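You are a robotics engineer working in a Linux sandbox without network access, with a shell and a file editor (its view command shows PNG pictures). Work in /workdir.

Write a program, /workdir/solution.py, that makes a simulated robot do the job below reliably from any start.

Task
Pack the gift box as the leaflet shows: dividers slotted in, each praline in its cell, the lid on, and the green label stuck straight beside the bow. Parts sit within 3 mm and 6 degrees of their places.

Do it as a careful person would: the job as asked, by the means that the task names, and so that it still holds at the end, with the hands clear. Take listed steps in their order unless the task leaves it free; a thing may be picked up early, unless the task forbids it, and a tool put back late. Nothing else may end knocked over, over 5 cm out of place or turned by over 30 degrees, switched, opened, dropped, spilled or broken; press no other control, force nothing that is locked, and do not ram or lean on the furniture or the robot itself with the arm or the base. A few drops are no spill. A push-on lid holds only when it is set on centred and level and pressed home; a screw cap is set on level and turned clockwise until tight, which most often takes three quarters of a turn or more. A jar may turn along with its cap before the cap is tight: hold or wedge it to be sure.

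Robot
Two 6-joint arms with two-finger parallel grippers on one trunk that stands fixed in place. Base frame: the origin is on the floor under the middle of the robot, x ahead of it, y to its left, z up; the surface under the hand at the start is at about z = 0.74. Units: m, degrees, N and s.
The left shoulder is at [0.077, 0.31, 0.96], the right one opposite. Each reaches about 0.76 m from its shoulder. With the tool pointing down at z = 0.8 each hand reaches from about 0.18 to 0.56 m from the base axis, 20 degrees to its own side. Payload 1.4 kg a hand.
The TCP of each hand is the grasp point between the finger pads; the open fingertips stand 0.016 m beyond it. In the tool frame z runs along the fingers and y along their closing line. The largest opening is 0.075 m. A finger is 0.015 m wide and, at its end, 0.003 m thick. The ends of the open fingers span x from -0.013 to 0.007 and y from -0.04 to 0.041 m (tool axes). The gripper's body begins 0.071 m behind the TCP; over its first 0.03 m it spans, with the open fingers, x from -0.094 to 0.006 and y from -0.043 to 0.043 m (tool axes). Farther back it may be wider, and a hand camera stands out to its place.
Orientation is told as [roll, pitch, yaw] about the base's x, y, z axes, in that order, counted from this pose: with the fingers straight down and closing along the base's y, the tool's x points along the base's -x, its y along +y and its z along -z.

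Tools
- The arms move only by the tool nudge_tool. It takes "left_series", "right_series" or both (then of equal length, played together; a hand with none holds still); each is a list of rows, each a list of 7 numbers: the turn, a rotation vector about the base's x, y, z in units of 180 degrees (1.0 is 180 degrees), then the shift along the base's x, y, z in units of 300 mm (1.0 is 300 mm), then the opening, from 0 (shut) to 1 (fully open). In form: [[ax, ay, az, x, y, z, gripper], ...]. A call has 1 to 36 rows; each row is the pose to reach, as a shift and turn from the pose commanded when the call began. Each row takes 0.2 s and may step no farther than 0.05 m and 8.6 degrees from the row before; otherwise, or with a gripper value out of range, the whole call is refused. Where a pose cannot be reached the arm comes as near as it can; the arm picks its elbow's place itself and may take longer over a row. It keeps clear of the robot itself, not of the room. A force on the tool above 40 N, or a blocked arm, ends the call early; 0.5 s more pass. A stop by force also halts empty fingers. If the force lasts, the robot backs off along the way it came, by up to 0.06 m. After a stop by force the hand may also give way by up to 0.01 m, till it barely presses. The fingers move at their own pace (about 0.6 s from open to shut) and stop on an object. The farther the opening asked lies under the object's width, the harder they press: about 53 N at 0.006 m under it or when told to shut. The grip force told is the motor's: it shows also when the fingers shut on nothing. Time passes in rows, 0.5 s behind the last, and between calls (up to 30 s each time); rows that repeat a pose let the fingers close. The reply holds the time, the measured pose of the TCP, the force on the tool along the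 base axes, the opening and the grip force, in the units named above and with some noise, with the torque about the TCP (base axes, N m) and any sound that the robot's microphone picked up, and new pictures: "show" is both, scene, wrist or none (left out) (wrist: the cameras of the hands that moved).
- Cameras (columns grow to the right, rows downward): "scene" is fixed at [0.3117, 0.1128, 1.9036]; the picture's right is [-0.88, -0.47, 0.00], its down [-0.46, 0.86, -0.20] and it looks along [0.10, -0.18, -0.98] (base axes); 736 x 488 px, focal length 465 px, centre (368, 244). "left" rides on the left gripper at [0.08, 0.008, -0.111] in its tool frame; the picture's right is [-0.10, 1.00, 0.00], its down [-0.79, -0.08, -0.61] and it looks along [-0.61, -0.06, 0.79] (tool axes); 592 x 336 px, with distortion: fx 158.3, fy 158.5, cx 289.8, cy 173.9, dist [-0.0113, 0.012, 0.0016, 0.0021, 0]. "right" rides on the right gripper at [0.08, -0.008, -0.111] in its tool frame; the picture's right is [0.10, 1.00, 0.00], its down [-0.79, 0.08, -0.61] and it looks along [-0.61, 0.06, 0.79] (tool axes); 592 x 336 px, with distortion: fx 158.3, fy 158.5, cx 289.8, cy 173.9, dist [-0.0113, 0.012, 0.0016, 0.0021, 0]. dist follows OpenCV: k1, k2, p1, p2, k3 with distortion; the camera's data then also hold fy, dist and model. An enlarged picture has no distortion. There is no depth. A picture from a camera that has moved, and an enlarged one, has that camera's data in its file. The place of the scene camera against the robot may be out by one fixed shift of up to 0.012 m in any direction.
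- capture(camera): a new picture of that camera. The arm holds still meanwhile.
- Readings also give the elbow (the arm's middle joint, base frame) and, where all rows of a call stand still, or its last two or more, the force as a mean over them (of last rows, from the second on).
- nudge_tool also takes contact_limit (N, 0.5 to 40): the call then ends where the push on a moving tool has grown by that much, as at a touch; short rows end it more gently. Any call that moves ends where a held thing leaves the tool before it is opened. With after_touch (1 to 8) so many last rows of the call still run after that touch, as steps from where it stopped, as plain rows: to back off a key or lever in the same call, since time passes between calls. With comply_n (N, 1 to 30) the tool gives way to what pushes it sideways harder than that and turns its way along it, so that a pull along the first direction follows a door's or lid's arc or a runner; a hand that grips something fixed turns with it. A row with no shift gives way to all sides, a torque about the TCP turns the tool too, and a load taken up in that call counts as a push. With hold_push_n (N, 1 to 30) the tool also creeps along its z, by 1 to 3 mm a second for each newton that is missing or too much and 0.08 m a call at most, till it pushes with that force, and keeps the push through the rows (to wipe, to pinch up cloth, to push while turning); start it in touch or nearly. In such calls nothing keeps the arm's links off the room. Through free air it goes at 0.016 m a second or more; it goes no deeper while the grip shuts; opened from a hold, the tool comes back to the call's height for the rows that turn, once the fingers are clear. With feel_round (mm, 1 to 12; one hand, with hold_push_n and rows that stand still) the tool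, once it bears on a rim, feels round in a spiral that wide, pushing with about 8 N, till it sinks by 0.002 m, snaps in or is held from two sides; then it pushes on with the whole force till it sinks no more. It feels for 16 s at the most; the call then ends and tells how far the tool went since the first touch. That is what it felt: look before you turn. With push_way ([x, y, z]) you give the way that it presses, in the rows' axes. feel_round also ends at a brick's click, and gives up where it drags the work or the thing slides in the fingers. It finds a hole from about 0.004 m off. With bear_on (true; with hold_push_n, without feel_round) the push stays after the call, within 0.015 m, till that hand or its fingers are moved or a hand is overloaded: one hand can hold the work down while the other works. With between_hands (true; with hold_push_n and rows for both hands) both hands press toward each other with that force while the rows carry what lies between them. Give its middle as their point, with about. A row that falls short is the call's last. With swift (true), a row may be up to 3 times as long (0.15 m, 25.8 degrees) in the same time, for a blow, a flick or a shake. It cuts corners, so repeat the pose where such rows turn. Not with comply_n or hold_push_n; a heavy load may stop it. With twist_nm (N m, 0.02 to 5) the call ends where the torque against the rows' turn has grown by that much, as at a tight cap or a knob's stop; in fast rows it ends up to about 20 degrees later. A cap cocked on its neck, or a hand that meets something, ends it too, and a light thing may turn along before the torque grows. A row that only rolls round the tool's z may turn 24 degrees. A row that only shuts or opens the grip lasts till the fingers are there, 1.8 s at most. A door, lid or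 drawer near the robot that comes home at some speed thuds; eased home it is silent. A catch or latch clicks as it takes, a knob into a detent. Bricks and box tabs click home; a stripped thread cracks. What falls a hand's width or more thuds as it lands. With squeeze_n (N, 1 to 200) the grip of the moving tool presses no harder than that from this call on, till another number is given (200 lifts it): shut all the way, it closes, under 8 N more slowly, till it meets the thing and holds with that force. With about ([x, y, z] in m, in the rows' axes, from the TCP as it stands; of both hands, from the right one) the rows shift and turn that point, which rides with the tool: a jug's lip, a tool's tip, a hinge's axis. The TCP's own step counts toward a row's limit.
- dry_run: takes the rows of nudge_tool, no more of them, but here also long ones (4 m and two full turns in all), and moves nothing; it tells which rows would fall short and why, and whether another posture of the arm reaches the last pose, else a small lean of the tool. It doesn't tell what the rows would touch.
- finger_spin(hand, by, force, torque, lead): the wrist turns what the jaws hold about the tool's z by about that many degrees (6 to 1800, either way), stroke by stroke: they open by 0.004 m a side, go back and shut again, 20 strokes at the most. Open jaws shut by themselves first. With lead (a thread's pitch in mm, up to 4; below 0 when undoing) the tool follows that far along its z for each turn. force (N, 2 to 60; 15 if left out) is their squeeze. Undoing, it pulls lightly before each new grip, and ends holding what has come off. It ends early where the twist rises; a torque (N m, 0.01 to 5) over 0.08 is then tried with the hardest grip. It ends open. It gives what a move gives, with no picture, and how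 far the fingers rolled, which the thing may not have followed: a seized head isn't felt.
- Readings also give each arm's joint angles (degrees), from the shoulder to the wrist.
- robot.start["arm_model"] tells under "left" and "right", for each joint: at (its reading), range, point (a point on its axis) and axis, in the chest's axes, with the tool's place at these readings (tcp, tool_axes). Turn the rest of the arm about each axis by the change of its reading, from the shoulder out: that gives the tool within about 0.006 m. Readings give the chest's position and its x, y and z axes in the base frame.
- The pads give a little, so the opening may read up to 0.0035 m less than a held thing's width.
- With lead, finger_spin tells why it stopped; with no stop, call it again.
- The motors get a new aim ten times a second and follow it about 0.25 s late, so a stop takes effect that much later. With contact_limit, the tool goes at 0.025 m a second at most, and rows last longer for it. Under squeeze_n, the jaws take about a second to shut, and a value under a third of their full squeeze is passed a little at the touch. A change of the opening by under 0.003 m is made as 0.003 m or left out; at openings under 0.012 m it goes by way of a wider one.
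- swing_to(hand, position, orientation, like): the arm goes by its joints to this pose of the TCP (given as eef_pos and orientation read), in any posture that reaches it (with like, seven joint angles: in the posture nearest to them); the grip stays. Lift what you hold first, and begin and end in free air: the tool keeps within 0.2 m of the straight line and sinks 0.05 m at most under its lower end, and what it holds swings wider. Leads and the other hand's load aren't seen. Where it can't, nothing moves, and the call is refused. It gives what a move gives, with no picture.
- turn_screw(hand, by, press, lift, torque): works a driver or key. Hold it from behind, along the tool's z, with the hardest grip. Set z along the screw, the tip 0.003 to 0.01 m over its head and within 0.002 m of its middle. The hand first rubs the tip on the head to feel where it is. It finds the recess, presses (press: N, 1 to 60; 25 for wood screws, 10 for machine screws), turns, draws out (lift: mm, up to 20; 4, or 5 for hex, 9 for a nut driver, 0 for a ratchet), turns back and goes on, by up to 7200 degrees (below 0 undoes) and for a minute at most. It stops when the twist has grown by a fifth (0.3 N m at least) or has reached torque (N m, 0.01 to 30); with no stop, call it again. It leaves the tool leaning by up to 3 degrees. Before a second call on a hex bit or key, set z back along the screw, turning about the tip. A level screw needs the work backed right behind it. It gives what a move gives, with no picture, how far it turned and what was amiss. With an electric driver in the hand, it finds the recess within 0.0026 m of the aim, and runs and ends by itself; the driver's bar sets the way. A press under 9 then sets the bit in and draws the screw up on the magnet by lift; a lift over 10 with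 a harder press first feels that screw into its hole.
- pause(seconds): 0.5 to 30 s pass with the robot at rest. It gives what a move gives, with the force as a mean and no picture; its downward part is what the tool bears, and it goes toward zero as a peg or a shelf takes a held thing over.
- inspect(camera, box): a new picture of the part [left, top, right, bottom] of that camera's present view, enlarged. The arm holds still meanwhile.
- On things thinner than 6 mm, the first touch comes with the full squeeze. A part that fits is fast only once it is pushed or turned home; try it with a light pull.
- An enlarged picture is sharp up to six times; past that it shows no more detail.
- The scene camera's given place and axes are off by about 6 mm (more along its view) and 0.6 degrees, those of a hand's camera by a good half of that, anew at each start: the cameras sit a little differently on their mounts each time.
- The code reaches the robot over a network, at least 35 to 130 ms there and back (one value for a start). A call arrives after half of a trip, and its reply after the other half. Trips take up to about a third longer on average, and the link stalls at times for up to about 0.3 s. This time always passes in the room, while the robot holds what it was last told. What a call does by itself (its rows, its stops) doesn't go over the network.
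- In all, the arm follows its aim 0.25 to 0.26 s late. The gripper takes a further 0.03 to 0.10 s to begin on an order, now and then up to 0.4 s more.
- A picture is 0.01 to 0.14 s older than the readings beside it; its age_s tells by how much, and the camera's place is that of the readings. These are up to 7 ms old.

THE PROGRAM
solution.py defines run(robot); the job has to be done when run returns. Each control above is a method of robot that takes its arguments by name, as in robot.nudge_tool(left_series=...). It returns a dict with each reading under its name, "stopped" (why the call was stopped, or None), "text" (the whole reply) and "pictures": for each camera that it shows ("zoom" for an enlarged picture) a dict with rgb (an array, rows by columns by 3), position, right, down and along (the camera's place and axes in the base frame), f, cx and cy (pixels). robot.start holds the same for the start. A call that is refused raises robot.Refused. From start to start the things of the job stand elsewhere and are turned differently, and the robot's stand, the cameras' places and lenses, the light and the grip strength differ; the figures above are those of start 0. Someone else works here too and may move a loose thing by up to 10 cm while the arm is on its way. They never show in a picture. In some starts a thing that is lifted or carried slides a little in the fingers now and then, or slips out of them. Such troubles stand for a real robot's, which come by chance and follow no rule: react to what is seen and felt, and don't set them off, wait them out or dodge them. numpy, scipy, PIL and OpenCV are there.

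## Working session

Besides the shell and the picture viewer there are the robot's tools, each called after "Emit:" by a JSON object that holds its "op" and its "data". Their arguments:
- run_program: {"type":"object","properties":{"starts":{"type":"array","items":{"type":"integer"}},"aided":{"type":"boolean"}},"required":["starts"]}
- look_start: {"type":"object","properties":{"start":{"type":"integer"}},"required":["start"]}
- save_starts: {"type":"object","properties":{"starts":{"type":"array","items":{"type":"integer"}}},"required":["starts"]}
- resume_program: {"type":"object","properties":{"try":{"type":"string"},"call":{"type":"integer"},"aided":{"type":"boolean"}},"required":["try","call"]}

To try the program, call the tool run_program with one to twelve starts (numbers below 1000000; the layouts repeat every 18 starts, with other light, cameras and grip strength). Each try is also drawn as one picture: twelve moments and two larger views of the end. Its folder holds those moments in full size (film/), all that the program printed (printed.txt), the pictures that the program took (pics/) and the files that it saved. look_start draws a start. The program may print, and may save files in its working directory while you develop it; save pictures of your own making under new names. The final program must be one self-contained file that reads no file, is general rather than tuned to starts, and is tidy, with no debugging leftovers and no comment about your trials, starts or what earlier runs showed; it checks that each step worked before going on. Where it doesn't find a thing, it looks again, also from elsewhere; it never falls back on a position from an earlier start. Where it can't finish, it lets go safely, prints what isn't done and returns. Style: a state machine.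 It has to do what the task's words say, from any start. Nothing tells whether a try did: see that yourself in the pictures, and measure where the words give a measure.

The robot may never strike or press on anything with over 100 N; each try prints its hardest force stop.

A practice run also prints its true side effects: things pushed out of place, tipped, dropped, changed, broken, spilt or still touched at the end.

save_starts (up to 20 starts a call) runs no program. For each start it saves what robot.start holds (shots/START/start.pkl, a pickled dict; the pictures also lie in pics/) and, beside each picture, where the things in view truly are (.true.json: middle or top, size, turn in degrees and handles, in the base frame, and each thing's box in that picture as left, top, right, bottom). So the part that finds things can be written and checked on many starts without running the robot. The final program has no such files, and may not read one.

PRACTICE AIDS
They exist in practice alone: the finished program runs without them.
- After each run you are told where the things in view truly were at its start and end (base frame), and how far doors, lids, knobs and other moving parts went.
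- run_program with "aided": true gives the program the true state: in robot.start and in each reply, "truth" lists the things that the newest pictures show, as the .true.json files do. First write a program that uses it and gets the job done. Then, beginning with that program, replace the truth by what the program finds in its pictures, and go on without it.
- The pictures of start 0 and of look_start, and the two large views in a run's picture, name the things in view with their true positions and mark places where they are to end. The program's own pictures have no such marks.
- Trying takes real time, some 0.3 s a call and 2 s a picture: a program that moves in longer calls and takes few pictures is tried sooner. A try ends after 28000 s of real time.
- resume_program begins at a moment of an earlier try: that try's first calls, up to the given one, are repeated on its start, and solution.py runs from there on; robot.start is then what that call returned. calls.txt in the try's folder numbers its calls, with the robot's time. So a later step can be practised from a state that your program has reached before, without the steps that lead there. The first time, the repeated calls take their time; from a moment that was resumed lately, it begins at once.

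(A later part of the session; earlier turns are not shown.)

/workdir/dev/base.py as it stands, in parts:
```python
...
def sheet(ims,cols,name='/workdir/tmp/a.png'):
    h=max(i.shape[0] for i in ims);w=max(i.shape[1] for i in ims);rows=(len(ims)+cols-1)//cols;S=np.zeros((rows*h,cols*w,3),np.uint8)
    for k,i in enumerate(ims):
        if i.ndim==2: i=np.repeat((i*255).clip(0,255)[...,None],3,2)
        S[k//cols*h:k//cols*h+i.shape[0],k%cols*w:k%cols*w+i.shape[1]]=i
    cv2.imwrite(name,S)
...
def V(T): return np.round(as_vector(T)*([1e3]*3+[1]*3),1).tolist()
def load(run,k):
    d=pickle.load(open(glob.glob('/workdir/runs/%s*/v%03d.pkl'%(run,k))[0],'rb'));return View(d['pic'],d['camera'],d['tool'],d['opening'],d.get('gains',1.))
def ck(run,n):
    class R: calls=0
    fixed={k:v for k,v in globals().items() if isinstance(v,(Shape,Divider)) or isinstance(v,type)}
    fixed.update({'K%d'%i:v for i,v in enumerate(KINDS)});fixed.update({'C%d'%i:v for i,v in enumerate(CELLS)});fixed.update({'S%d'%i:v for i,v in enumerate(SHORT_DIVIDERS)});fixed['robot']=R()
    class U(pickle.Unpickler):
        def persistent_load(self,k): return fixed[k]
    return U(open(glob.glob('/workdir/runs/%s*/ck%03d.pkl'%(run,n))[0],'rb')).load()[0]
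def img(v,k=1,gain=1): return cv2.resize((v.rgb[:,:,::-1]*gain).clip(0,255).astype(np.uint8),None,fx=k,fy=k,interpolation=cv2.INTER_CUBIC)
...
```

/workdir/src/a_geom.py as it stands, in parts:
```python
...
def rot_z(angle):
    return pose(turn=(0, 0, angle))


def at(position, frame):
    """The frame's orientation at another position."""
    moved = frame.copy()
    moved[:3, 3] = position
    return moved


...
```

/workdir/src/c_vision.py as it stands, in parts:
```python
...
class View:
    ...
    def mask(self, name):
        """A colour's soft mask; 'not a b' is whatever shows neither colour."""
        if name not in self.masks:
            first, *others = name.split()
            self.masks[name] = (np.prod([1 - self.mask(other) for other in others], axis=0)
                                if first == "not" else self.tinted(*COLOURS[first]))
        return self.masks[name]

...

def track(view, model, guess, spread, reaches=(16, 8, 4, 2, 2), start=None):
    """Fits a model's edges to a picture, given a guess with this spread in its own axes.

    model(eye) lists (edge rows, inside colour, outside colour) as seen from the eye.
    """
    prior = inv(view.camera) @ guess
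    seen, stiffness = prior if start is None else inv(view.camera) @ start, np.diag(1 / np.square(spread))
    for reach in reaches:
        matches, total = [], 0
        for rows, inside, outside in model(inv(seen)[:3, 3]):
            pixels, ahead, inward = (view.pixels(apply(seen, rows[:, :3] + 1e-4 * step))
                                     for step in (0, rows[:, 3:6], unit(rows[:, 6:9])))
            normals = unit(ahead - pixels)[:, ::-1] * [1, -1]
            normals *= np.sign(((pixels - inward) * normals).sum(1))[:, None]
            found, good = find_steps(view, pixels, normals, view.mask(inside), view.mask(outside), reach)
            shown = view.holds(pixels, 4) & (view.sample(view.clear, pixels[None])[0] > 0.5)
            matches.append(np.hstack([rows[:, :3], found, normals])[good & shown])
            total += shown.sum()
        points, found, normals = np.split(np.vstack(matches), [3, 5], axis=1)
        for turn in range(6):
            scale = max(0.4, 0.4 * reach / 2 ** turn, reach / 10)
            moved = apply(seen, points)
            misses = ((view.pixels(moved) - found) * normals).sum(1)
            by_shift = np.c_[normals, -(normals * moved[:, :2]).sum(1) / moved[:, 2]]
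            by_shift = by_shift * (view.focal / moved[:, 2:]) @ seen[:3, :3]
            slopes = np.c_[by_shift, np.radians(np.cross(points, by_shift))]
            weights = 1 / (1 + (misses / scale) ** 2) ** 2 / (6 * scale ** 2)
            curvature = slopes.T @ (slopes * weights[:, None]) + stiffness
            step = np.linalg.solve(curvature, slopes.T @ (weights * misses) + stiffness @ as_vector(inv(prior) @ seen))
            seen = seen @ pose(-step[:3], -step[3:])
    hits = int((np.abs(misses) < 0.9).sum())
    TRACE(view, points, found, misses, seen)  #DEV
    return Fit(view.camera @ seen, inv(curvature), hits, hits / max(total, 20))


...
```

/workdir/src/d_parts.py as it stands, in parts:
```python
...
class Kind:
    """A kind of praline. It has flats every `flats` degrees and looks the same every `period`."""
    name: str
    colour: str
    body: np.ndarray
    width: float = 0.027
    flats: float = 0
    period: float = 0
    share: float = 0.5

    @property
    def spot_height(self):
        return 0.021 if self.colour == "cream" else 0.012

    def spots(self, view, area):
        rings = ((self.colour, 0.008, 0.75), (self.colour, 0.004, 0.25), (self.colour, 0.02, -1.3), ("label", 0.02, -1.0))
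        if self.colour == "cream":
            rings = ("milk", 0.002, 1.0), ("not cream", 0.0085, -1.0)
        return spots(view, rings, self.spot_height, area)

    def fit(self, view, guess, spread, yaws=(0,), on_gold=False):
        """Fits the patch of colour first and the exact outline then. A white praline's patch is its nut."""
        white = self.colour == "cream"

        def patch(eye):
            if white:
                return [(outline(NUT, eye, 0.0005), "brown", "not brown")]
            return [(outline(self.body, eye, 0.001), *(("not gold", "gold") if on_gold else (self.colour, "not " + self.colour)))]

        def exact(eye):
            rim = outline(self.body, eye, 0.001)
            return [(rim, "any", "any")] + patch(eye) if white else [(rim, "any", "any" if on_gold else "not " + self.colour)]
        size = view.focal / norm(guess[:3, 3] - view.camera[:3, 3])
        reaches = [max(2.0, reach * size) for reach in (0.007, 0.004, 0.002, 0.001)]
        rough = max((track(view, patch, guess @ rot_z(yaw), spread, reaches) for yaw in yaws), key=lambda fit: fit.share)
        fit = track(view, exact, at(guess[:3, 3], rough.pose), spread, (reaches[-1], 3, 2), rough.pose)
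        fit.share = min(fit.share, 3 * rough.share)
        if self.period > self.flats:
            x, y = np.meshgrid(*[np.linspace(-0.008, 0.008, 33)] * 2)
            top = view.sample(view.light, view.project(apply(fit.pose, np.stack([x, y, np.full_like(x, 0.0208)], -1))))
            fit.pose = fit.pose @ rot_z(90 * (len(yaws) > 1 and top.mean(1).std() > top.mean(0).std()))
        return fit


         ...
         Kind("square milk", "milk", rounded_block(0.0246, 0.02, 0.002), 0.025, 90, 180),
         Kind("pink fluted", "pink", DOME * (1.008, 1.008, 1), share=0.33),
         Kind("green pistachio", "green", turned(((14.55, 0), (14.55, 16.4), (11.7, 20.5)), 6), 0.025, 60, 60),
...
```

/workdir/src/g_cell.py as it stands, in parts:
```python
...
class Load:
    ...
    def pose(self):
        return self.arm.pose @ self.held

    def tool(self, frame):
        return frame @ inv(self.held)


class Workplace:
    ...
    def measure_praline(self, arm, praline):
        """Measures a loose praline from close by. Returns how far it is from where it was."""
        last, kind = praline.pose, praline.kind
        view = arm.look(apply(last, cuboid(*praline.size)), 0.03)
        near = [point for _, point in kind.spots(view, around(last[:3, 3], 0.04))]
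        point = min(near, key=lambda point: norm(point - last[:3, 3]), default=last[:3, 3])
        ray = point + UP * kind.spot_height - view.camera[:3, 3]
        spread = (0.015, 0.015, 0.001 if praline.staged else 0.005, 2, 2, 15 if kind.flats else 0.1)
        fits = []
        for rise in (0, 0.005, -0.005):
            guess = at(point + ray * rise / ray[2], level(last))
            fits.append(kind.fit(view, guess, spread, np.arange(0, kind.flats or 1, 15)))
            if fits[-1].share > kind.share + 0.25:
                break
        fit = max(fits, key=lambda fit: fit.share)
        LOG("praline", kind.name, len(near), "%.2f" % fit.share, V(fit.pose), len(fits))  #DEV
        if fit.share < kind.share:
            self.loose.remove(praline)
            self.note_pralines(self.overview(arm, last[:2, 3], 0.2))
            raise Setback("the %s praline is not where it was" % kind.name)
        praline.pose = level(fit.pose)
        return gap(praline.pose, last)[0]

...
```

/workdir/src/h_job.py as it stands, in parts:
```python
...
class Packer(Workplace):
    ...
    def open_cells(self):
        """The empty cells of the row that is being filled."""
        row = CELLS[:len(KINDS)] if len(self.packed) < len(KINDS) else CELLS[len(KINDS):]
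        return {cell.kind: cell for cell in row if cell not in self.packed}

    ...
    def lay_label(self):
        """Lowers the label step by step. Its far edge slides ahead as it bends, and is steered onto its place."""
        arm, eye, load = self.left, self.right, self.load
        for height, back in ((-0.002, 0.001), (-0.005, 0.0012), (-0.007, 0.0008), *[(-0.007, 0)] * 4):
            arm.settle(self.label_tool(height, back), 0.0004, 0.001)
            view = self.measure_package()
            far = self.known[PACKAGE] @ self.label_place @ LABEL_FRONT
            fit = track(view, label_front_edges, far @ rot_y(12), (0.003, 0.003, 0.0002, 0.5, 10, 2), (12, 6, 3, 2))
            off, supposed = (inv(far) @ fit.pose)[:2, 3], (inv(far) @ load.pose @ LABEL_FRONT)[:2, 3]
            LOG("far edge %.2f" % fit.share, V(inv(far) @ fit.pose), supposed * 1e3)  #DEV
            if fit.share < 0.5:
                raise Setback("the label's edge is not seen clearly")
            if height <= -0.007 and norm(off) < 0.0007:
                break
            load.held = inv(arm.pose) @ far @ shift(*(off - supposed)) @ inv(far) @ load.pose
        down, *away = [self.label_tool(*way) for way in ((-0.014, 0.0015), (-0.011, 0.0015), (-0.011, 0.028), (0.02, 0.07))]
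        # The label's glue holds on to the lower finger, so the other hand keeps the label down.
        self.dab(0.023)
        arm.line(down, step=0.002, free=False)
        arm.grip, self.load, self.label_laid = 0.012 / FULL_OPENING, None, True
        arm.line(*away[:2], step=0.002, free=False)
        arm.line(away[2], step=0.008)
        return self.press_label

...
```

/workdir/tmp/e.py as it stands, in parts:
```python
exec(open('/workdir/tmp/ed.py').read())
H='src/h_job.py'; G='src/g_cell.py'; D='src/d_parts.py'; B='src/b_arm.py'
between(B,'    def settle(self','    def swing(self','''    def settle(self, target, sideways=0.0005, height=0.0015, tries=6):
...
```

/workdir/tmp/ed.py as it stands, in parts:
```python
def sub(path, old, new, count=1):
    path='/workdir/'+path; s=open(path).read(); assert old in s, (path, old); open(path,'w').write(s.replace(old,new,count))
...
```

View /workdir/runs/030_start32/film.png

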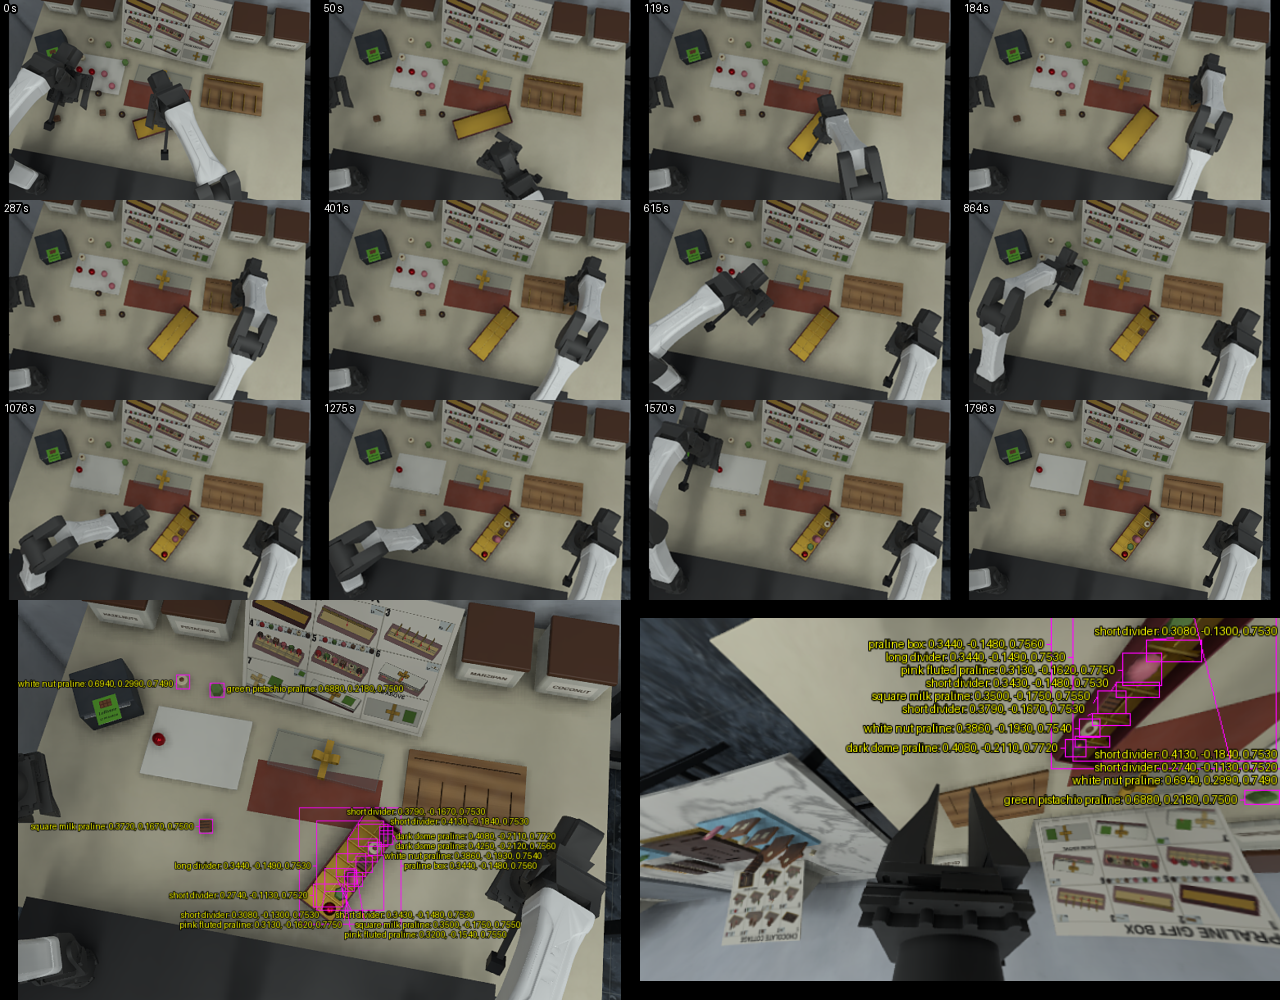

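```bash
cd /workdir
awk -F'[][]' '$2>=335 && $2<=397' runs/030_start40/log.txt | cut -c1-170 | grep -v "^\[[0-9]*\] TEXT" | head -80; cat dev/base.py
```

```text
[335]   settle [ 0.68  1.57 -0.35] [-0.05  0.09  0.07]
[336]   settle [-0.02  0.87 -0.65] [-0.2   0.22  0.17]
[337] pinch 0.0228
[337] STATE choose 816.3 770
[337] STATE place_praline 816.3 770
[339] measure box 0.59 [351.2, -162.1, 740.9, -0.2, -1.6, 148.8]
[340] in hand 0.72 [0.3, -0.1, 0.3, -1.8, 0.0, 0.0]
[341]   settle [-0.08 -0.22 -0.67] [ 0.17 -0.17  0.09]
[341] release [0.1, 0.2, 4.2, -0.1, 0.2, -0.1]
[341] 
[343] STATE choose 827.6 784
[343] STATE check_praline 827.6 784
[345] measure box 0.76 [350.5, -162.2, 741.5, 0.4, -2.0, 149.4]
[346] check red dome 0.52 [-0.4, 2.9, 0.0, -0.0, -0.0, 0.0] 
[346] STATE centre_praline 831.0 788
[348] measure box 0.60 [350.9, -161.6, 741.3, -0.2, -1.6, 149.1]
[349]   settle [-0.26  0.15  0.88] [ 0.18 -0.21 -0.07]
[350]   settle [-0.51  0.18 -2.54] [ 0.06 -0.02  0.06]
[351]   settle [-0.6   0.08 -2.14] [ 0.06 -0.02  0.06]
[352]   settle [-0.9  -0.11 -1.85] [0.11 0.06 0.09]
[353]   settle [-0.91 -0.42 -1.85] [ 0.12  0.06 -0.01]
[355] pinch 0.022
[355]   settle [-0.27  3.6  -1.17] [0.18 0.36 0.17]
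[356]   settle [-0.3   1.58 -2.56] [-0.02  0.6   0.2 ]
[357]   settle [-0.8   1.39 -2.15] [0.09 0.42 0.27]
[358]   settle [-0.9   0.78 -2.24] [0.09 0.42 0.17]
[359]   settle [-1.11  0.38 -2.24] [0.09 0.42 0.17]
[360]   settle [-1.21  0.08 -2.42] [0.04 0.33 0.04]
[363] STATE check_praline 860.2 828
[365] measure box 0.78 [351.3, -161.7, 741.6, 0.4, -2.0, 148.9]
[366] check red dome 0.54 [-2.3, 0.1, 0.0, 0.0, -0.0, 0.0] 
[366] STATE centre_praline 863.6 833
[368] measure box 0.60 [351.7, -160.8, 741.4, -0.2, -1.6, 148.6]
[369]   settle [1.31 0.26 2.93] [ 0.35 -0.77  0.14]
[370]   settle [ 2.04  1.37 -2.08] [ 0.66 -0.85  0.16]
[371]   settle [ 1.84  1.37 -1.88] [ 0.66 -0.85  0.06]
[372]   settle [ 1.74  1.17 -1.78] [ 0.71 -0.77  0.09]
[373]   settle [ 1.54  1.07 -1.77] [ 0.66 -0.85  0.06]
[375] pinch 0.0194
[375] SETBACK the fingers missed the praline
[375] STATE recover 883.2 861
[378] STATE choose 889.8 869
[378] STATE check_praline 889.8 869
[380] measure box 0.75 [351.9, -160.3, 741.4, 0.3, -2.0, 148.8]
[381] check red dome 0.54 [-3.2, -0.5, 0.0, 0.0, 0.0, -0.0] 
[381] STATE centre_praline 893.2 873
[383] measure box 0.60 [352.6, -160.5, 741.2, -0.2, -1.6, 148.3]
[384]   settle [2.35 1.55 3.97] [ 0.65 -0.74 -0.1 ]
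[385]   settle [ 3.08  3.05 -2.31] [ 0.8  -1.07  0.05]
[386]   settle [ 3.47  2.55 -2.13] [ 0.82 -0.85  0.  ]
[387]   settle [ 2.98  3.05 -2.12] [ 0.68 -0.88  0.18]
[388]   settle [ 3.07  2.35 -1.83] [ 0.82 -0.85  0.  ]
[390] pinch 0.019
[390] SETBACK the fingers missed the praline
[390] STATE recover 908.8 892
[393] STATE choose 914.1 897
[393] STATE check_praline 914.1 897
[395] measure box 0.79 [352.6, -159.7, 741.5, 0.4, -2.1, 148.5]
[396] check red dome 0.59 [-2.4, -0.6, 0.1, 0.0, 0.0, -0.0] 
[396] STATE choose 917.8 901
[396] STATE take_praline 917.8 901
# loads the src modules into the caller's namespace: exec(open('/workdir/dev/base.py').read())
import glob,pickle,json,sys,time
for _f in sorted(glob.glob('/workdir/src/*.py')): exec(compile(open(_f).read(),_f,'exec'))
np.set_printoptions(precision=2,suppress=True,linewidth=200)
LAST={}
def TRACE(view,points,found,misses,seen): LAST.update(view=view,points=points,found=found,misses=misses,seen=seen)
def drawn(k=1,box=None):
    im=cv2.resize(LAST['view'].rgb[:,:,::-1].clip(0,255).astype(np.uint8),None,fx=k,fy=k,interpolation=cv2.INTER_CUBIC)
    for q,m in zip(LAST['found'],LAST['misses']): cv2.circle(im,tuple(int(round(c)) for c in (q+.5)*k-.5),1 if k>1 else 0,(0,255,0) if abs(m)<.9 else (255,0,255),-1)
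    return im if box is None else im[box[1]*k:box[3]*k,box[0]*k:box[2]*k]
def read_pose(rd,h):
    r,p,y=rd[h+'_orientation']; return at(rd[h+'_eef_pos'],rot_z(y)@rot_y(p)@rot_x(r)@FINGERS_DOWN)
def sheet(ims,cols,name='/workdir/tmp/a.png'):
    h=max(i.shape[0] for i in ims);w=max(i.shape[1] for i in ims);rows=(len(ims)+cols-1)//cols;S=np.zeros((rows*h,cols*w,3),np.uint8)
    for k,i in enumerate(ims):
        if i.ndim==2: i=np.repeat((i*255).clip(0,255)[...,None],3,2)
        S[k//cols*h:k//cols*h+i.shape[0],k%cols*w:k%cols*w+i.shape[1]]=i
    cv2.imwrite(name,S)
def NOTE_VIEW(v,p,g): pass
def LOG(*a): pass
def V(T): return np.round(as_vector(T)*([1e3]*3+[1]*3),1).tolist()
def load(run,k):
    d=pickle.load(open(glob.glob('/workdir/runs/%s*/v%03d.pkl'%(run,k))[0],'rb'));return View(d['pic'],d['camera'],d['tool'],d['opening'],d.get('gains',1.))
def ck(run,n):
    class R: calls=0
    fixed={k:v for k,v in globals().items() if isinstance(v,(Shape,Divider)) or isinstance(v,type)}
    fixed.update({'K%d'%i:v for i,v in enumerate(KINDS)});fixed.update({'C%d'%i:v for i,v in enumerate(CELLS)});fixed.update({'S%d'%i:v for i,v in enumerate(SHORT_DIVIDERS)});fixed['robot']=R()
    class U(pickle.Unpickler):
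        def persistent_load(self,k): return fixed[k]
    return U(open(glob.glob('/workdir/runs/%s*/ck%03d.pkl'%(run,n))[0],'rb')).load()[0]
def img(v,k=1,gain=1): return cv2.resize((v.rgb[:,:,::-1]*gain).clip(0,255).astype(np.uint8),None,fx=k,fy=k,interpolation=cv2.INTER_CUBIC)
def wire(im,v,T,size,col=(255,255,0),k=1):
    c=cuboid(*size);p=((v.project(apply(T,c))+.5)*k-.5)*16
    for i in range(8):
        for b in (1,2,4):
            if not i&b: cv2.line(im,tuple(int(x) for x in p[i]),tuple(int(x) for x in p[i|b]),col,1,cv2.LINE_AA,4)
    return im
```

```bash
cd /workdir && awk -F'[][]' '$2>=655 && $2<=705' runs/030_start40/log.txt | cut -c1-170 | head -70
```

```text
[655] check green pistachio 0.98 [0.1, 1.6, 0.3, 0.0, 0.0, -1.4] ('TRUE', [-0.9, 2.5], 0, -2)
[655] STATE choose 1515.0 1368
[655] STATE take_praline 1515.0 1368
[658] praline white nut 0 0.77 [783.9, 177.6, 734.0, -0.3, 1.9, 0.0] 1
[658] take left fetch_grip 5.21 [-10.6, -1.1, 35.7, -45.9, 108.9, -21.3]
[659]   settle [ -3.25   1.58 -11.02] [0.21 0.92 0.2 ]
[660]   settle [-0.82  1.04 -1.55] [0.07 0.32 0.08]
[661]   settle [-0.6   0.75 -3.64] [-0.02 -0.14  0.09]
[663] pinch 0.0
[663] SETBACK the fingers missed the praline
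[663] STATE recover 1541.4 1389
[666] STATE choose 1546.9 1392
[666] STATE take_praline 1546.9 1392
[668] praline white nut 0 0.79 [784.9, 175.6, 734.5, -0.3, 2.3, -0.0] 1
[668] take left fetch_grip 5.27 [-10.9, -1.1, 37.5, -54.1, 102.6, -28.5]
[669]   settle [-1.58  1.38 -8.11] [-0.01  0.58  0.02]
[670]   settle [-1.48  0.48 -6.9 ] [0.18 0.54 0.02]
[671]   settle [0.24 0.05 2.88] [ 0.17  0.11 -0.05]
[673] pinch 0.0
[673] SETBACK the fingers missed the praline
[673] STATE recover 1564.2 1407
[676] STATE choose 1569.7 1410
[676] STATE take_praline 1569.7 1410
[678] praline white nut 0 0.00 [784.3, 175.0, 734.8, 0.2, 0.1, -0.0] 3
[680] SETBACK the white nut praline is not where it was
[680] STATE recover 1580.0 1422
[682] STATE choose 1584.5 1424
[682] STATE take_praline 1584.5 1424
[684] praline white nut 0 0.16 [760.3, 154.1, 743.5, 0.4, 0.4, -0.0] 3
[686] SETBACK the white nut praline is not where it was
[686] STATE recover 1596.2 1437
[688] STATE choose 1600.9 1439
[688] STATE take_praline 1600.9 1439
[690] praline white nut 0 0.23 [761.0, 154.8, 743.2, -0.0, 0.2, 0.0] 3
[692] SETBACK the white nut praline is not where it was
[692] STATE recover 1612.7 1452
[694] STATE choose 1617.4 1455
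[694] STATE take_praline 1617.4 1455
[696] praline white nut 0 0.70 [790.8, 163.6, 733.8, 0.1, 2.4, 0.0] 3
[698] praline white nut 0 0.76 [791.6, 164.8, 734.0, -0.4, 2.5, 0.0] 1
[698] take left fetch_grip 5.93 [-10.9, -0.9, 37.5, -53.5, 103.0, -28.9]
[699]   settle [ 3.41 -0.69  7.25] [-0.02 -0.61 -0.27]
[700]   settle [-1.02  0.57 -2.91] [ 0.07  0.48 -0.16]
[701]   settle [-0.65 -0.23 -2.6 ] [-0.23  0.12  0.07]
[703] pinch 0.0
[703] SETBACK the fingers missed the praline
[703] STATE finish 1640.6 1480
```

```bash
cd /workdir && cat > tmp/q.py <<'E'
exec(open('/workdir/dev/base.py').read())
R='030_start40'
ims=[img(load(R,k),1,1.3) for k in (340,346,366,381,658,668)]
sheet(ims,2)
for n in (655,663,673):
    import os
    fs=sorted(glob.glob('runs/%s/truth*.pkl'%R))
for k in (658,668,678,696):
    t=pickle.load(open('runs/%s/truth%03d.pkl'%(R,k),'rb'))
    print(k,[(x['name'],x['centre'],x.get('tilt')) for x in t if 'white' in x['name']])
E
python3 tmp/q.py
```

```text
658 [('white nut praline', [0.789, 0.172, 0.749], 0), ('white nut praline', [0.395, -0.211, 0.754], 0)]
668 [('white nut praline', [0.79, 0.171, 0.749], 0), ('white nut praline', [0.395, -0.211, 0.754], 0)]
678 [('white nut praline', [0.796, 0.161, 0.749], 0), ('white nut praline', [0.395, -0.211, 0.754], 0)]
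696 [('white nut praline', [0.796, 0.161, 0.749], 0), ('white nut praline', [0.395, -0.211, 0.754], 0)]
```

View /workdir/tmp/a.png

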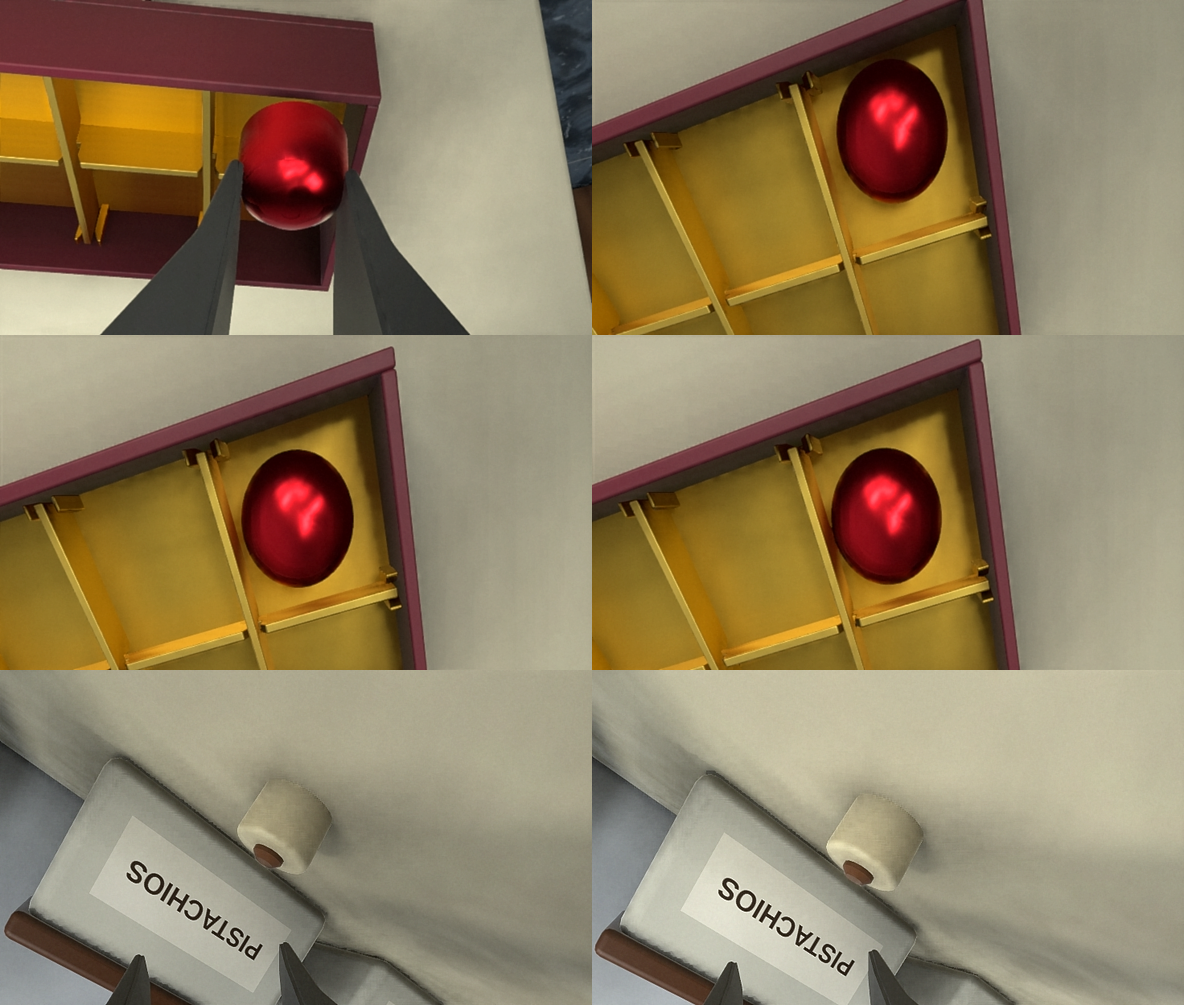

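```bash
cd /workdir && awk -F'[][]' '$2>=304 && $2<=345' runs/030_start32/log.txt | cut -c1-170 | grep -v settle | head -50; sed -n '322,326p' runs/030_start32/calls.txt | cut -c1-200;  awk -F'[][]' '$2>=380 && $2<=405' runs/030_start32/log.txt | cut -c1-170 | grep -v settle
```

```text
[306] praline dark dome 1 1.00 [377.6, 86.7, 736.7, -0.4, -0.3, -0.0] 1
[308] praline dark dome 1 0.99 [376.5, 85.3, 736.9, -0.4, -0.3, 0.0] 1
[308] take left fetch_grip 0.79 [-2.6, 1.7, 24.0, 47.3, 158.6, -6.2]
[313] pinch 0.0238
[313] STATE choose 712.9 715
[313] STATE stage_praline 712.9 715
[313] stage [310.0, 30.0, 740.0, 0.0, 0.0, -12.8]
[317] STATE choose 721.2 723
[317] STATE take_praline 721.2 723
[320] praline dark dome 1 1.00 [312.6, 29.2, 740.0, 0.5, -0.0, -13.0] 1
[320] take right packing_grip 0.03 [-1.6, -2.7, 29.0, -83.3, 144.3, 11.0]
[323] pinch 0.0227
[323] STATE choose 737.1 735
[323] STATE place_praline 737.1 735
[324] STOPPED stopped in row 17 (right hand): the held thing left the tool; the commanded pose is now the measured one
[324] TEXT stopped in row 17 (right hand): the held thing left the tool; the commanded pose is now the measured one
[324] SETBACK stopped in row 17 (right hand): the held thing left the tool; the commanded pose is now the measured one
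[324] STATE recover 741.0 739
[327] STATE choose 745.5 742
[327] STATE take_praline 745.5 742
[330] praline dark dome 1 0.73 [448.2, 207.5, 738.0, -0.2, 0.0, -0.0] 3
[330] take left fetch_grip 0.32 [-3.0, 0.7, 24.0, 18.5, 164.0, -2.4]
[335] pinch 0.0245
[335] STATE choose 763.5 757
[335] STATE stage_praline 763.5 757
[335] stage [310.0, 30.0, 740.0, 0.0, 0.0, -33.1]
[339] STATE choose 781.8 784
[339] STATE take_praline 781.8 784
[342] praline dark dome 1 1.00 [309.9, 27.1, 739.9, -0.3, -0.3, -33.3] 1
[342] take right packing_grip 0.03 [-0.0, -3.1, 29.0, -119.3, 119.3, 15.7]
[345] pinch 0.023
[345] STATE choose 797.7 795
[345] STATE place_praline 797.7 795
322 735.0 s nudge_tool
323 737.1 s nudge_tool
324 741.0 s nudge_tool
325 742.4 s nudge_tool
326 743.4 s nudge_tool
[380] pinch 0.0238
[380] STATE choose 863.5 879
[380] STATE stage_praline 863.5 879
[380] stage [310.0, 30.0, 740.0, 0.0, 0.0, -28.3]
[384] STATE choose 893.2 924
[384] STATE take_praline 893.2 924
[387] praline pink fluted 1 0.62 [310.8, 25.2, 743.8, 0.6, -0.5, -28.2] 2
[387] take right packing_grip 0.03 [-0.8, -3.0, 29.0, -102.0, 132.9, 13.4]
[392] pinch 0.0227
[392] STATE choose 912.4 935
[392] STATE place_praline 912.4 935
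[394] measure box 0.62 [341.4, -151.4, 740.7, 0.5, -0.2, 152.1]
[395] in hand 0.32 [-0.2, -1.0, -0.0, -0.2, -0.0, -0.0]
[400] release [0.3, -0.4, 3.2, -0.2, -0.0, -0.0]
[400] ('TRUE', [-0.7, -2.8], 0, -8)
[402] STATE choose 927.5 954
[402] STATE check_praline 927.5 954
[404] measure box 0.73 [340.1, -150.2, 739.3, 1.1, -0.0, 152.3]
[405] check pink fluted 0.30 [-1.1, -2.2, 0.0, 0.0, -0.0, -0.0] ('TRUE', [-0.7, -2.8], 0, -8)
[405] SETBACK the pink fluted praline is not in its cell
[405] STATE recover 934.9 961
```

```bash
cd /workdir && cat > tmp/q.py <<'E'
exec(open('/workdir/dev/base.py').read())
ims=[]
for R,ks in (('030_start32',(399,405)),('030_start40',(431,))):
    for k in ks:
        fs=sorted(glob.glob('runs/%s/v%03d.pkl'%(R,k)))
        while not fs:
            k-=1; fs=sorted(glob.glob('runs/%s/v%03d.pkl'%(R,k)))
        v=load(R,k); ims+= [cv2.imread(sorted(glob.glob('runs/%s/t%03d_*'%(R,k)))[-1]), v.mask('pink')]
sheet(ims,2)
E
python3 tmp/q.py
```

```text
(no output)
```

View /workdir/tmp/a.png

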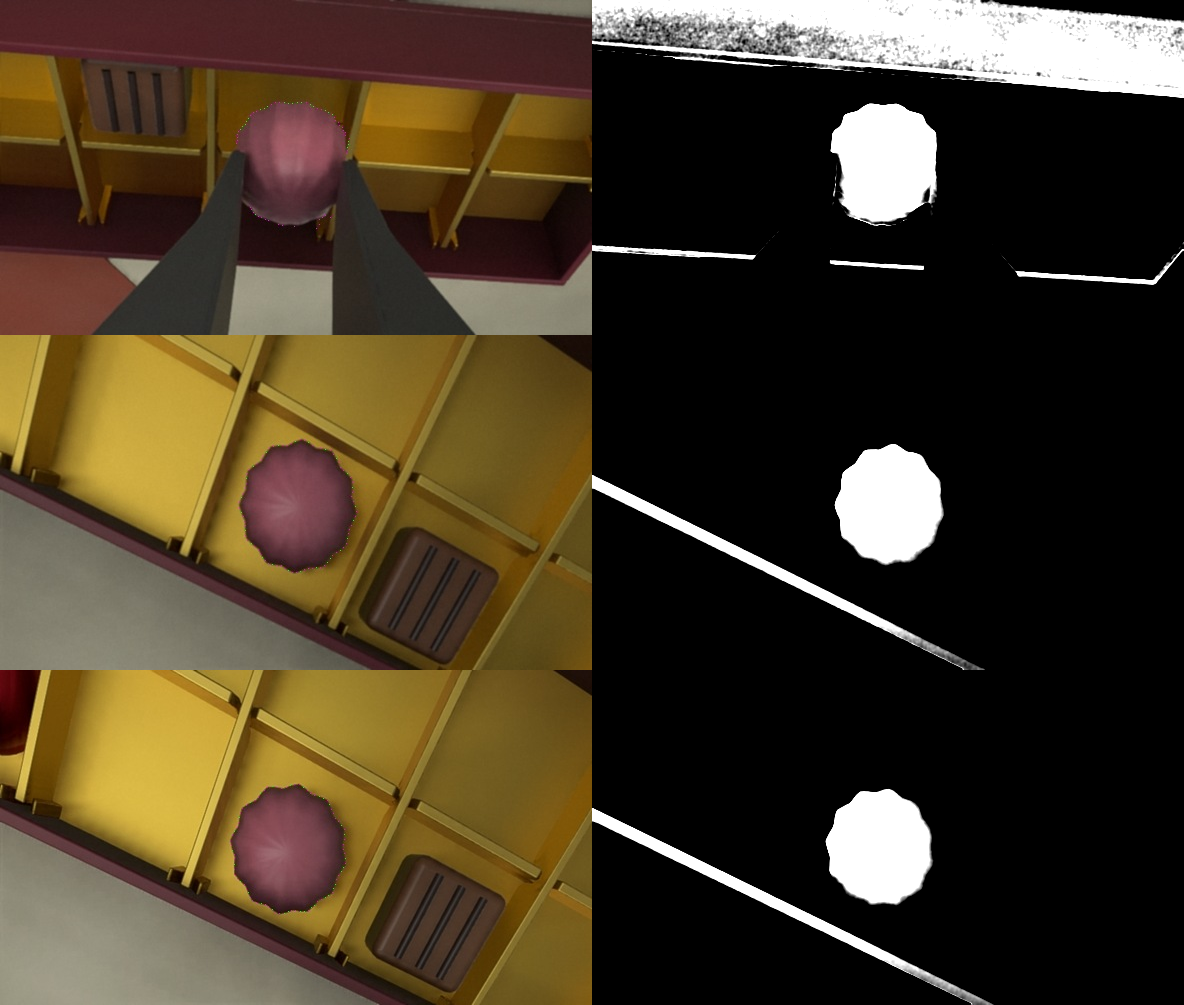

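```bash
cd /workdir && cat tmp/ed.py && cat > tmp/e1.py <<'E'
exec(open('/workdir/tmp/ed.py').read())
c='src/c_vision.py'
sub(c,'''def track(view, model, guess, spread, reaches=(16, 8, 4, 2, 2), start=None):
    """Fits a model's edges to a picture, given a guess with this spread in its own axes.

    model(eye) lists (edge rows, inside colour, outside colour) as seen from the eye.
    """
    prior = inv(view.camera) @ guess
''','''def track(view, model, guess, spread, reaches=(16, 8, 4, 2, 2), start=None, roughness=0.0):
    """Fits a model's edges to a picture, given a guess with this spread in its own axes.

    model(eye) lists (edge rows, inside colour, outside colour) as seen from the eye.
    The true edges may stray from the model's by the roughness.
    """
    prior = inv(view.camera) @ guess
    tolerance = max(0.9, roughness * view.focal / max(prior[2, 3], 0.05))
''')
sub(c,"view.mask(inside), view.mask(outside), reach)","view.mask(inside), view.mask(outside), max(reach, 1.5 * tolerance))")
sub(c,"scale = max(0.4, 0.4 * reach / 2 ** turn, reach / 10)","scale = max(tolerance - 0.5, 0.4 * reach / 2 ** turn, reach / 10)")
sub(c,"hits = int((np.abs(misses) < 0.9).sum())","hits = int((np.abs(misses) < tolerance).sum())")
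d='src/d_parts.py'
sub(d,"    share: float = 0.5\n\n    @property\n    def spot_height","    roughness: float = 0.0003\n\n    @property\n    def spot_height")
sub(d,"share=0.33)","roughness=0.0008)")
sub(d,'''        rough = max((track(view, patch, guess @ rot_z(yaw), spread, reaches) for yaw in yaws), key=lambda fit: fit.share)
        fit = track(view, exact, at(guess[:3, 3], rough.pose), spread, (reaches[-1], 3, 2), rough.pose)
''','''        rough = max((track(view, patch, guess @ rot_z(yaw), spread, reaches, None, self.roughness) for yaw in yaws),
                    key=lambda fit: fit.share)
        fit = track(view, exact, at(guess[:3, 3], rough.pose), spread, (reaches[-1], 3, 2), rough.pose, self.roughness)
''')
sub(d,'''rings = ("milk", 0.002, 1.0), ("not cream", 0.0085, -1.0)''','''rings = ("milk", 0.002, 1.0), ("not cream", 0.0085, -0.5), ("brown", 0.0085, -1.0)''')
g='src/g_cell.py'
sub(g,"kind.share + 0.25","0.75")
sub(g,"fit.share < kind.share:","fit.share < 0.5:")
sub(g,"for rise in (0, 0.005, -0.005):","for rise in (0,) if praline.staged else (0, 0.005, -0.005):")
E
python3 tmp/e1.py; cat > tmp/q.py <<'E'
exec(open('/workdir/dev/base.py').read())
import re
def vec(s): 
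    a=np.array(eval(s)); return pose(a[:3]/1e3,a[3:])
for R in ('030_start40','030_start32'):
    lines=open('runs/%s/log.txt'%R).read().splitlines()
    for i,l in enumerate(lines):
        k=int(l[1:l.index(']')])
        if 'STATE' in l: state=k
        if 'measure box' in l: box=vec(l[l.rindex('['):])
        if '] check ' in l:
            job=ck(R,state); cell=job.placed; kind=cell.kind; fr=box@cell.pose; v=load(R,k)
            fit=kind.fit(v,fr,(0.004, 0.004, 0.0003, 0.3, 0.3, 8 if kind.flats else 0.1), on_gold=True)
            print(l,'->%.2f'%fit.share,V(inv(fr)@fit.pose)[:2])
        if 'in hand' in l:
            job=ck(R,state); ld=job.load; kind=ld.thing.kind; v=load(R,k)
            fr=v.tool@ld.held@inv(ld.goal)@job.open_cells()[kind].pose
            fits=[kind.fit(v,fr,(0.0005, 0.004, 0.0007, 3, 0.3, 2 if kind.flats else 0.1),on_gold=g) for g in (0,1)]
            print('     ',l,kind.name,[('%.2f'%f.share,V(inv(fr)@f.pose)[:3]) for f in fits])
E
python3 tmp/q.py
```

```text
def sub(path, old, new, count=1):
    path='/workdir/'+path; s=open(path).read(); assert old in s, (path, old); open(path,'w').write(s.replace(old,new,count))
def between(path, start, end, new):
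    path='/workdir/'+path; s=open(path).read(); i=s.index(start); j=s.index(end,i) if end else len(s); open(path,'w').write(s[:i]+new+s[j:])
      [278] in hand 0.63 [0.5, -1.0, -0.1, -1.0, 0.1, -0.7] square milk [('0.32', [0.2, -1.4, 0.2]), ('0.62', [0.3, -0.8, 0.1])]
[287] check square milk 0.76 [-0.5, 0.5, 0.0, 0.0, -0.0, 0.4] ('TRUE', [-0.6, 1.5], 0, 0) ->0.76 [-0.5, 0.5]
      [308] in hand 0.71 [0.3, -0.8, 0.3, -1.6, -0.0, -0.0] dark dome [('0.50', [0.2, -1.0, 0.1]), ('0.83', [0.2, -1.0, 0.2])]
[319] check dark dome 0.57 [0.5, -0.4, 0.0, -0.0, -0.0, -0.0] ('TRUE', [0.4, -0.6], 1, 15) ->0.64 [0.6, -0.4]
      [340] in hand 0.72 [0.3, -0.1, 0.3, -1.8, 0.0, 0.0] red dome [('0.82', [0.2, -0.4, 0.2]), ('0.86', [0.2, -0.5, 0.2])]
[346] check red dome 0.52 [-0.4, 2.9, 0.0, -0.0, -0.0, 0.0]  ->0.54 [-0.4, 3.0]
[366] check red dome 0.54 [-2.3, 0.1, 0.0, 0.0, -0.0, 0.0]  ->0.64 [-2.2, -0.0]
[381] check red dome 0.54 [-3.2, -0.5, 0.0, 0.0, 0.0, -0.0]  ->0.64 [-3.2, -0.5]
[396] check red dome 0.59 [-2.4, -0.6, 0.1, 0.0, 0.0, -0.0]  ->0.73 [-2.4, -0.6]
      [419] in hand 0.55 [0.4, -0.5, -0.1, -0.3, 0.0, 0.0] pink fluted [('1.00', [0.1, -0.7, 0.0]), ('1.00', [0.1, -0.7, 0.0])]
[431] check pink fluted 0.37 [-0.1, 1.0, 0.0, -0.0, -0.0, -0.0] ('TRUE', [0.1, 0.9], 1, -15) ->1.00 [0.1, 1.1]
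      [453] in hand 0.80 [0.2, 0.3, 0.1, 2.0, 0.0, 0.0] white nut [('0.82', [0.1, 0.1, 0.2]), ('0.82', [0.1, 0.1, 0.2])]
[461] check white nut 0.77 [0.1, 0.9, -0.1, -0.0, 0.0, 0.0] ('TRUE', [-0.2, 1.7], 1, -22) ->0.92 [0.0, 0.9]
      [484] in hand 0.95 [0.0, -0.3, 0.4, -2.8, -0.0, -0.6] green pistachio [('1.00', [0.2, -0.8, 0.2]), ('1.00', [0.2, -0.7, 0.2])]
[494] check green pistachio 1.00 [1.0, 2.3, 0.1, 0.0, 0.0, -0.7]  ->1.00 [1.0, 2.3]
[508] check green pistachio 1.00 [0.4, -0.8, 0.2, 0.0, 0.0, 0.1]  ->1.00 [0.4, -0.8]
      [526] in hand 0.42 [0.2, -0.8, -0.1, -1.1, -0.0, 0.0] dark dome [('0.46', [0.2, -0.9, -0.1]), ('0.46', [0.2, -0.9, -0.1])]
[532] check dark dome 0.75 [-0.5, 1.1, 0.1, -0.0, 0.0, -0.0] ('TRUE', [-0.7, 0.2], 0, 3) ->0.91 [-0.4, 1.2]
      [556] in hand 0.91 [0.2, -0.2, 0.4, -1.5, 0.0, -0.4] square milk [('0.94', [0.1, -0.7, 0.4]), ('0.99', [0.1, -0.6, 0.4])]
[562] check square milk 0.51 [-0.6, 0.7, 0.0, 0.0, 0.0, 0.1] ('TRUE', [0.1, 0.7], 0, 0) ->0.75 [-0.6, 0.7]
      [584] in hand 0.71 [0.3, -1.1, -0.4, -1.2, 0.0, 0.0] red dome [('0.83', [0.2, -1.2, -0.3]), ('0.81', [0.3, -1.1, -0.3])]
[591] check red dome 0.48 [-0.2, 1.4, 0.0, -0.0, 0.0, -0.0]  ->0.79 [-0.2, 1.5]
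      [615] in hand 0.52 [0.3, -0.3, -0.1, -0.2, 0.0, 0.0] pink fluted [('1.00', [0.1, -0.5, 0.0]), ('1.00', [0.1, -0.4, 0.0])]
[625] check pink fluted 0.36 [1.5, 0.6, 0.0, -0.0, 0.0, -0.0] ('TRUE', [0.6, 1.0], 0, -15) ->1.00 [1.5, 0.5]
      [648] in hand 0.84 [0.3, -0.3, -0.1, -2.5, 0.0, -0.8] green pistachio [('0.88', [0.2, -0.8, -0.2]), ('0.84', [0.1, -0.6, -0.2])]
[655] check green pistachio 0.98 [0.1, 1.6, 0.3, 0.0, 0.0, -1.4] ('TRUE', [-0.9, 2.5], 0, -2) ->1.00 [0.1, 1.6]
      [291] in hand 0.57 [-0.1, 0.3, -0.0, 0.1, -0.1, -0.4] square milk [('0.21', [0.1, -0.6, 0.1]), ('0.73', [0.1, -0.2, -0.0])]
[303] check square milk 0.85 [0.1, 1.4, 0.2, -0.0, 0.0, -0.1] ('TRUE', [-0.1, 1.1], 0, 0) ->0.95 [0.0, 1.4]
      [348] in hand 0.75 [0.0, -1.2, -0.3, -0.7, 0.0, -0.0] dark dome [('0.87', [0.1, -0.9, 0.2]), ('0.87', [0.1, -0.8, 0.2])]
      [360] in hand 0.15 [-0.0, -2.0, 0.1, 0.4, 0.0, -0.0] dark dome [('0.47', [0.0, 3.3, -0.2]), ('0.05', [0.0, -0.1, -0.1])]
[372] check dark dome 0.55 [1.0, 1.1, 0.0, -0.0, 0.0, 0.0] ('TRUE', [6.5, 6.1], 14, 25) ->0.55 [0.9, 1.1]
      [395] in hand 0.32 [-0.2, -1.0, -0.0, -0.2, -0.0, -0.0] pink fluted [('0.74', [-0.1, -1.2, -0.1]), ('0.74', [-0.1, -1.2, -0.1])]
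[405] check pink fluted 0.30 [-1.1, -2.2, 0.0, 0.0, -0.0, -0.0] ('TRUE', [-0.7, -2.8], 0, -8) ->1.00 [-1.1, -2.2]
      [430] in hand 0.63 [0.2, -0.7, -0.1, -0.3, -0.0, -0.0] red dome [('0.80', [0.3, -0.6, 0.4]), ('0.80', [0.3, -0.6, 0.4])]
[438] check red dome 0.64 [-0.7, 1.0, 0.1, -0.0, -0.0, 0.0]  ->0.79 [-0.7, 1.0]
      [473] in hand 0.53 [-0.2, -0.5, -0.2, -0.4, -0.0, -0.0] pink fluted [('0.74', [-0.0, -0.3, 0.0]), ('1.00', [0.0, -0.4, -0.0])]
[485] check pink fluted 0.30 [-1.1, -2.6, 0.0, 0.0, -0.0, -0.0] ('TRUE', [0.9, 6.9], 18, -28) ->0.61 [-1.1, -2.7]
      [511] in hand 0.81 [-0.2, 0.8, 0.1, 2.8, -0.1, 0.0] white nut [('0.82', [0.1, 0.1, 0.1]), ('0.82', [0.1, 0.1, 0.1])]
[519] check white nut 0.80 [0.2, 0.5, -0.1, -0.0, -0.0, 0.0] ('TRUE', [-0.2, 0.4], 0, -2) ->0.98 [0.2, 0.4]
      [539] in hand 0.96 [-0.2, -1.6, -0.2, -0.8, -0.0, -1.2] green pistachio [('0.94', [0.2, -1.9, -0.1]), ('0.94', [0.2, -1.9, -0.1])]
[546] check green pistachio 1.00 [0.6, 0.9, 0.2, 0.0, 0.0, -1.8]  ->1.00 [0.7, 0.8]
```

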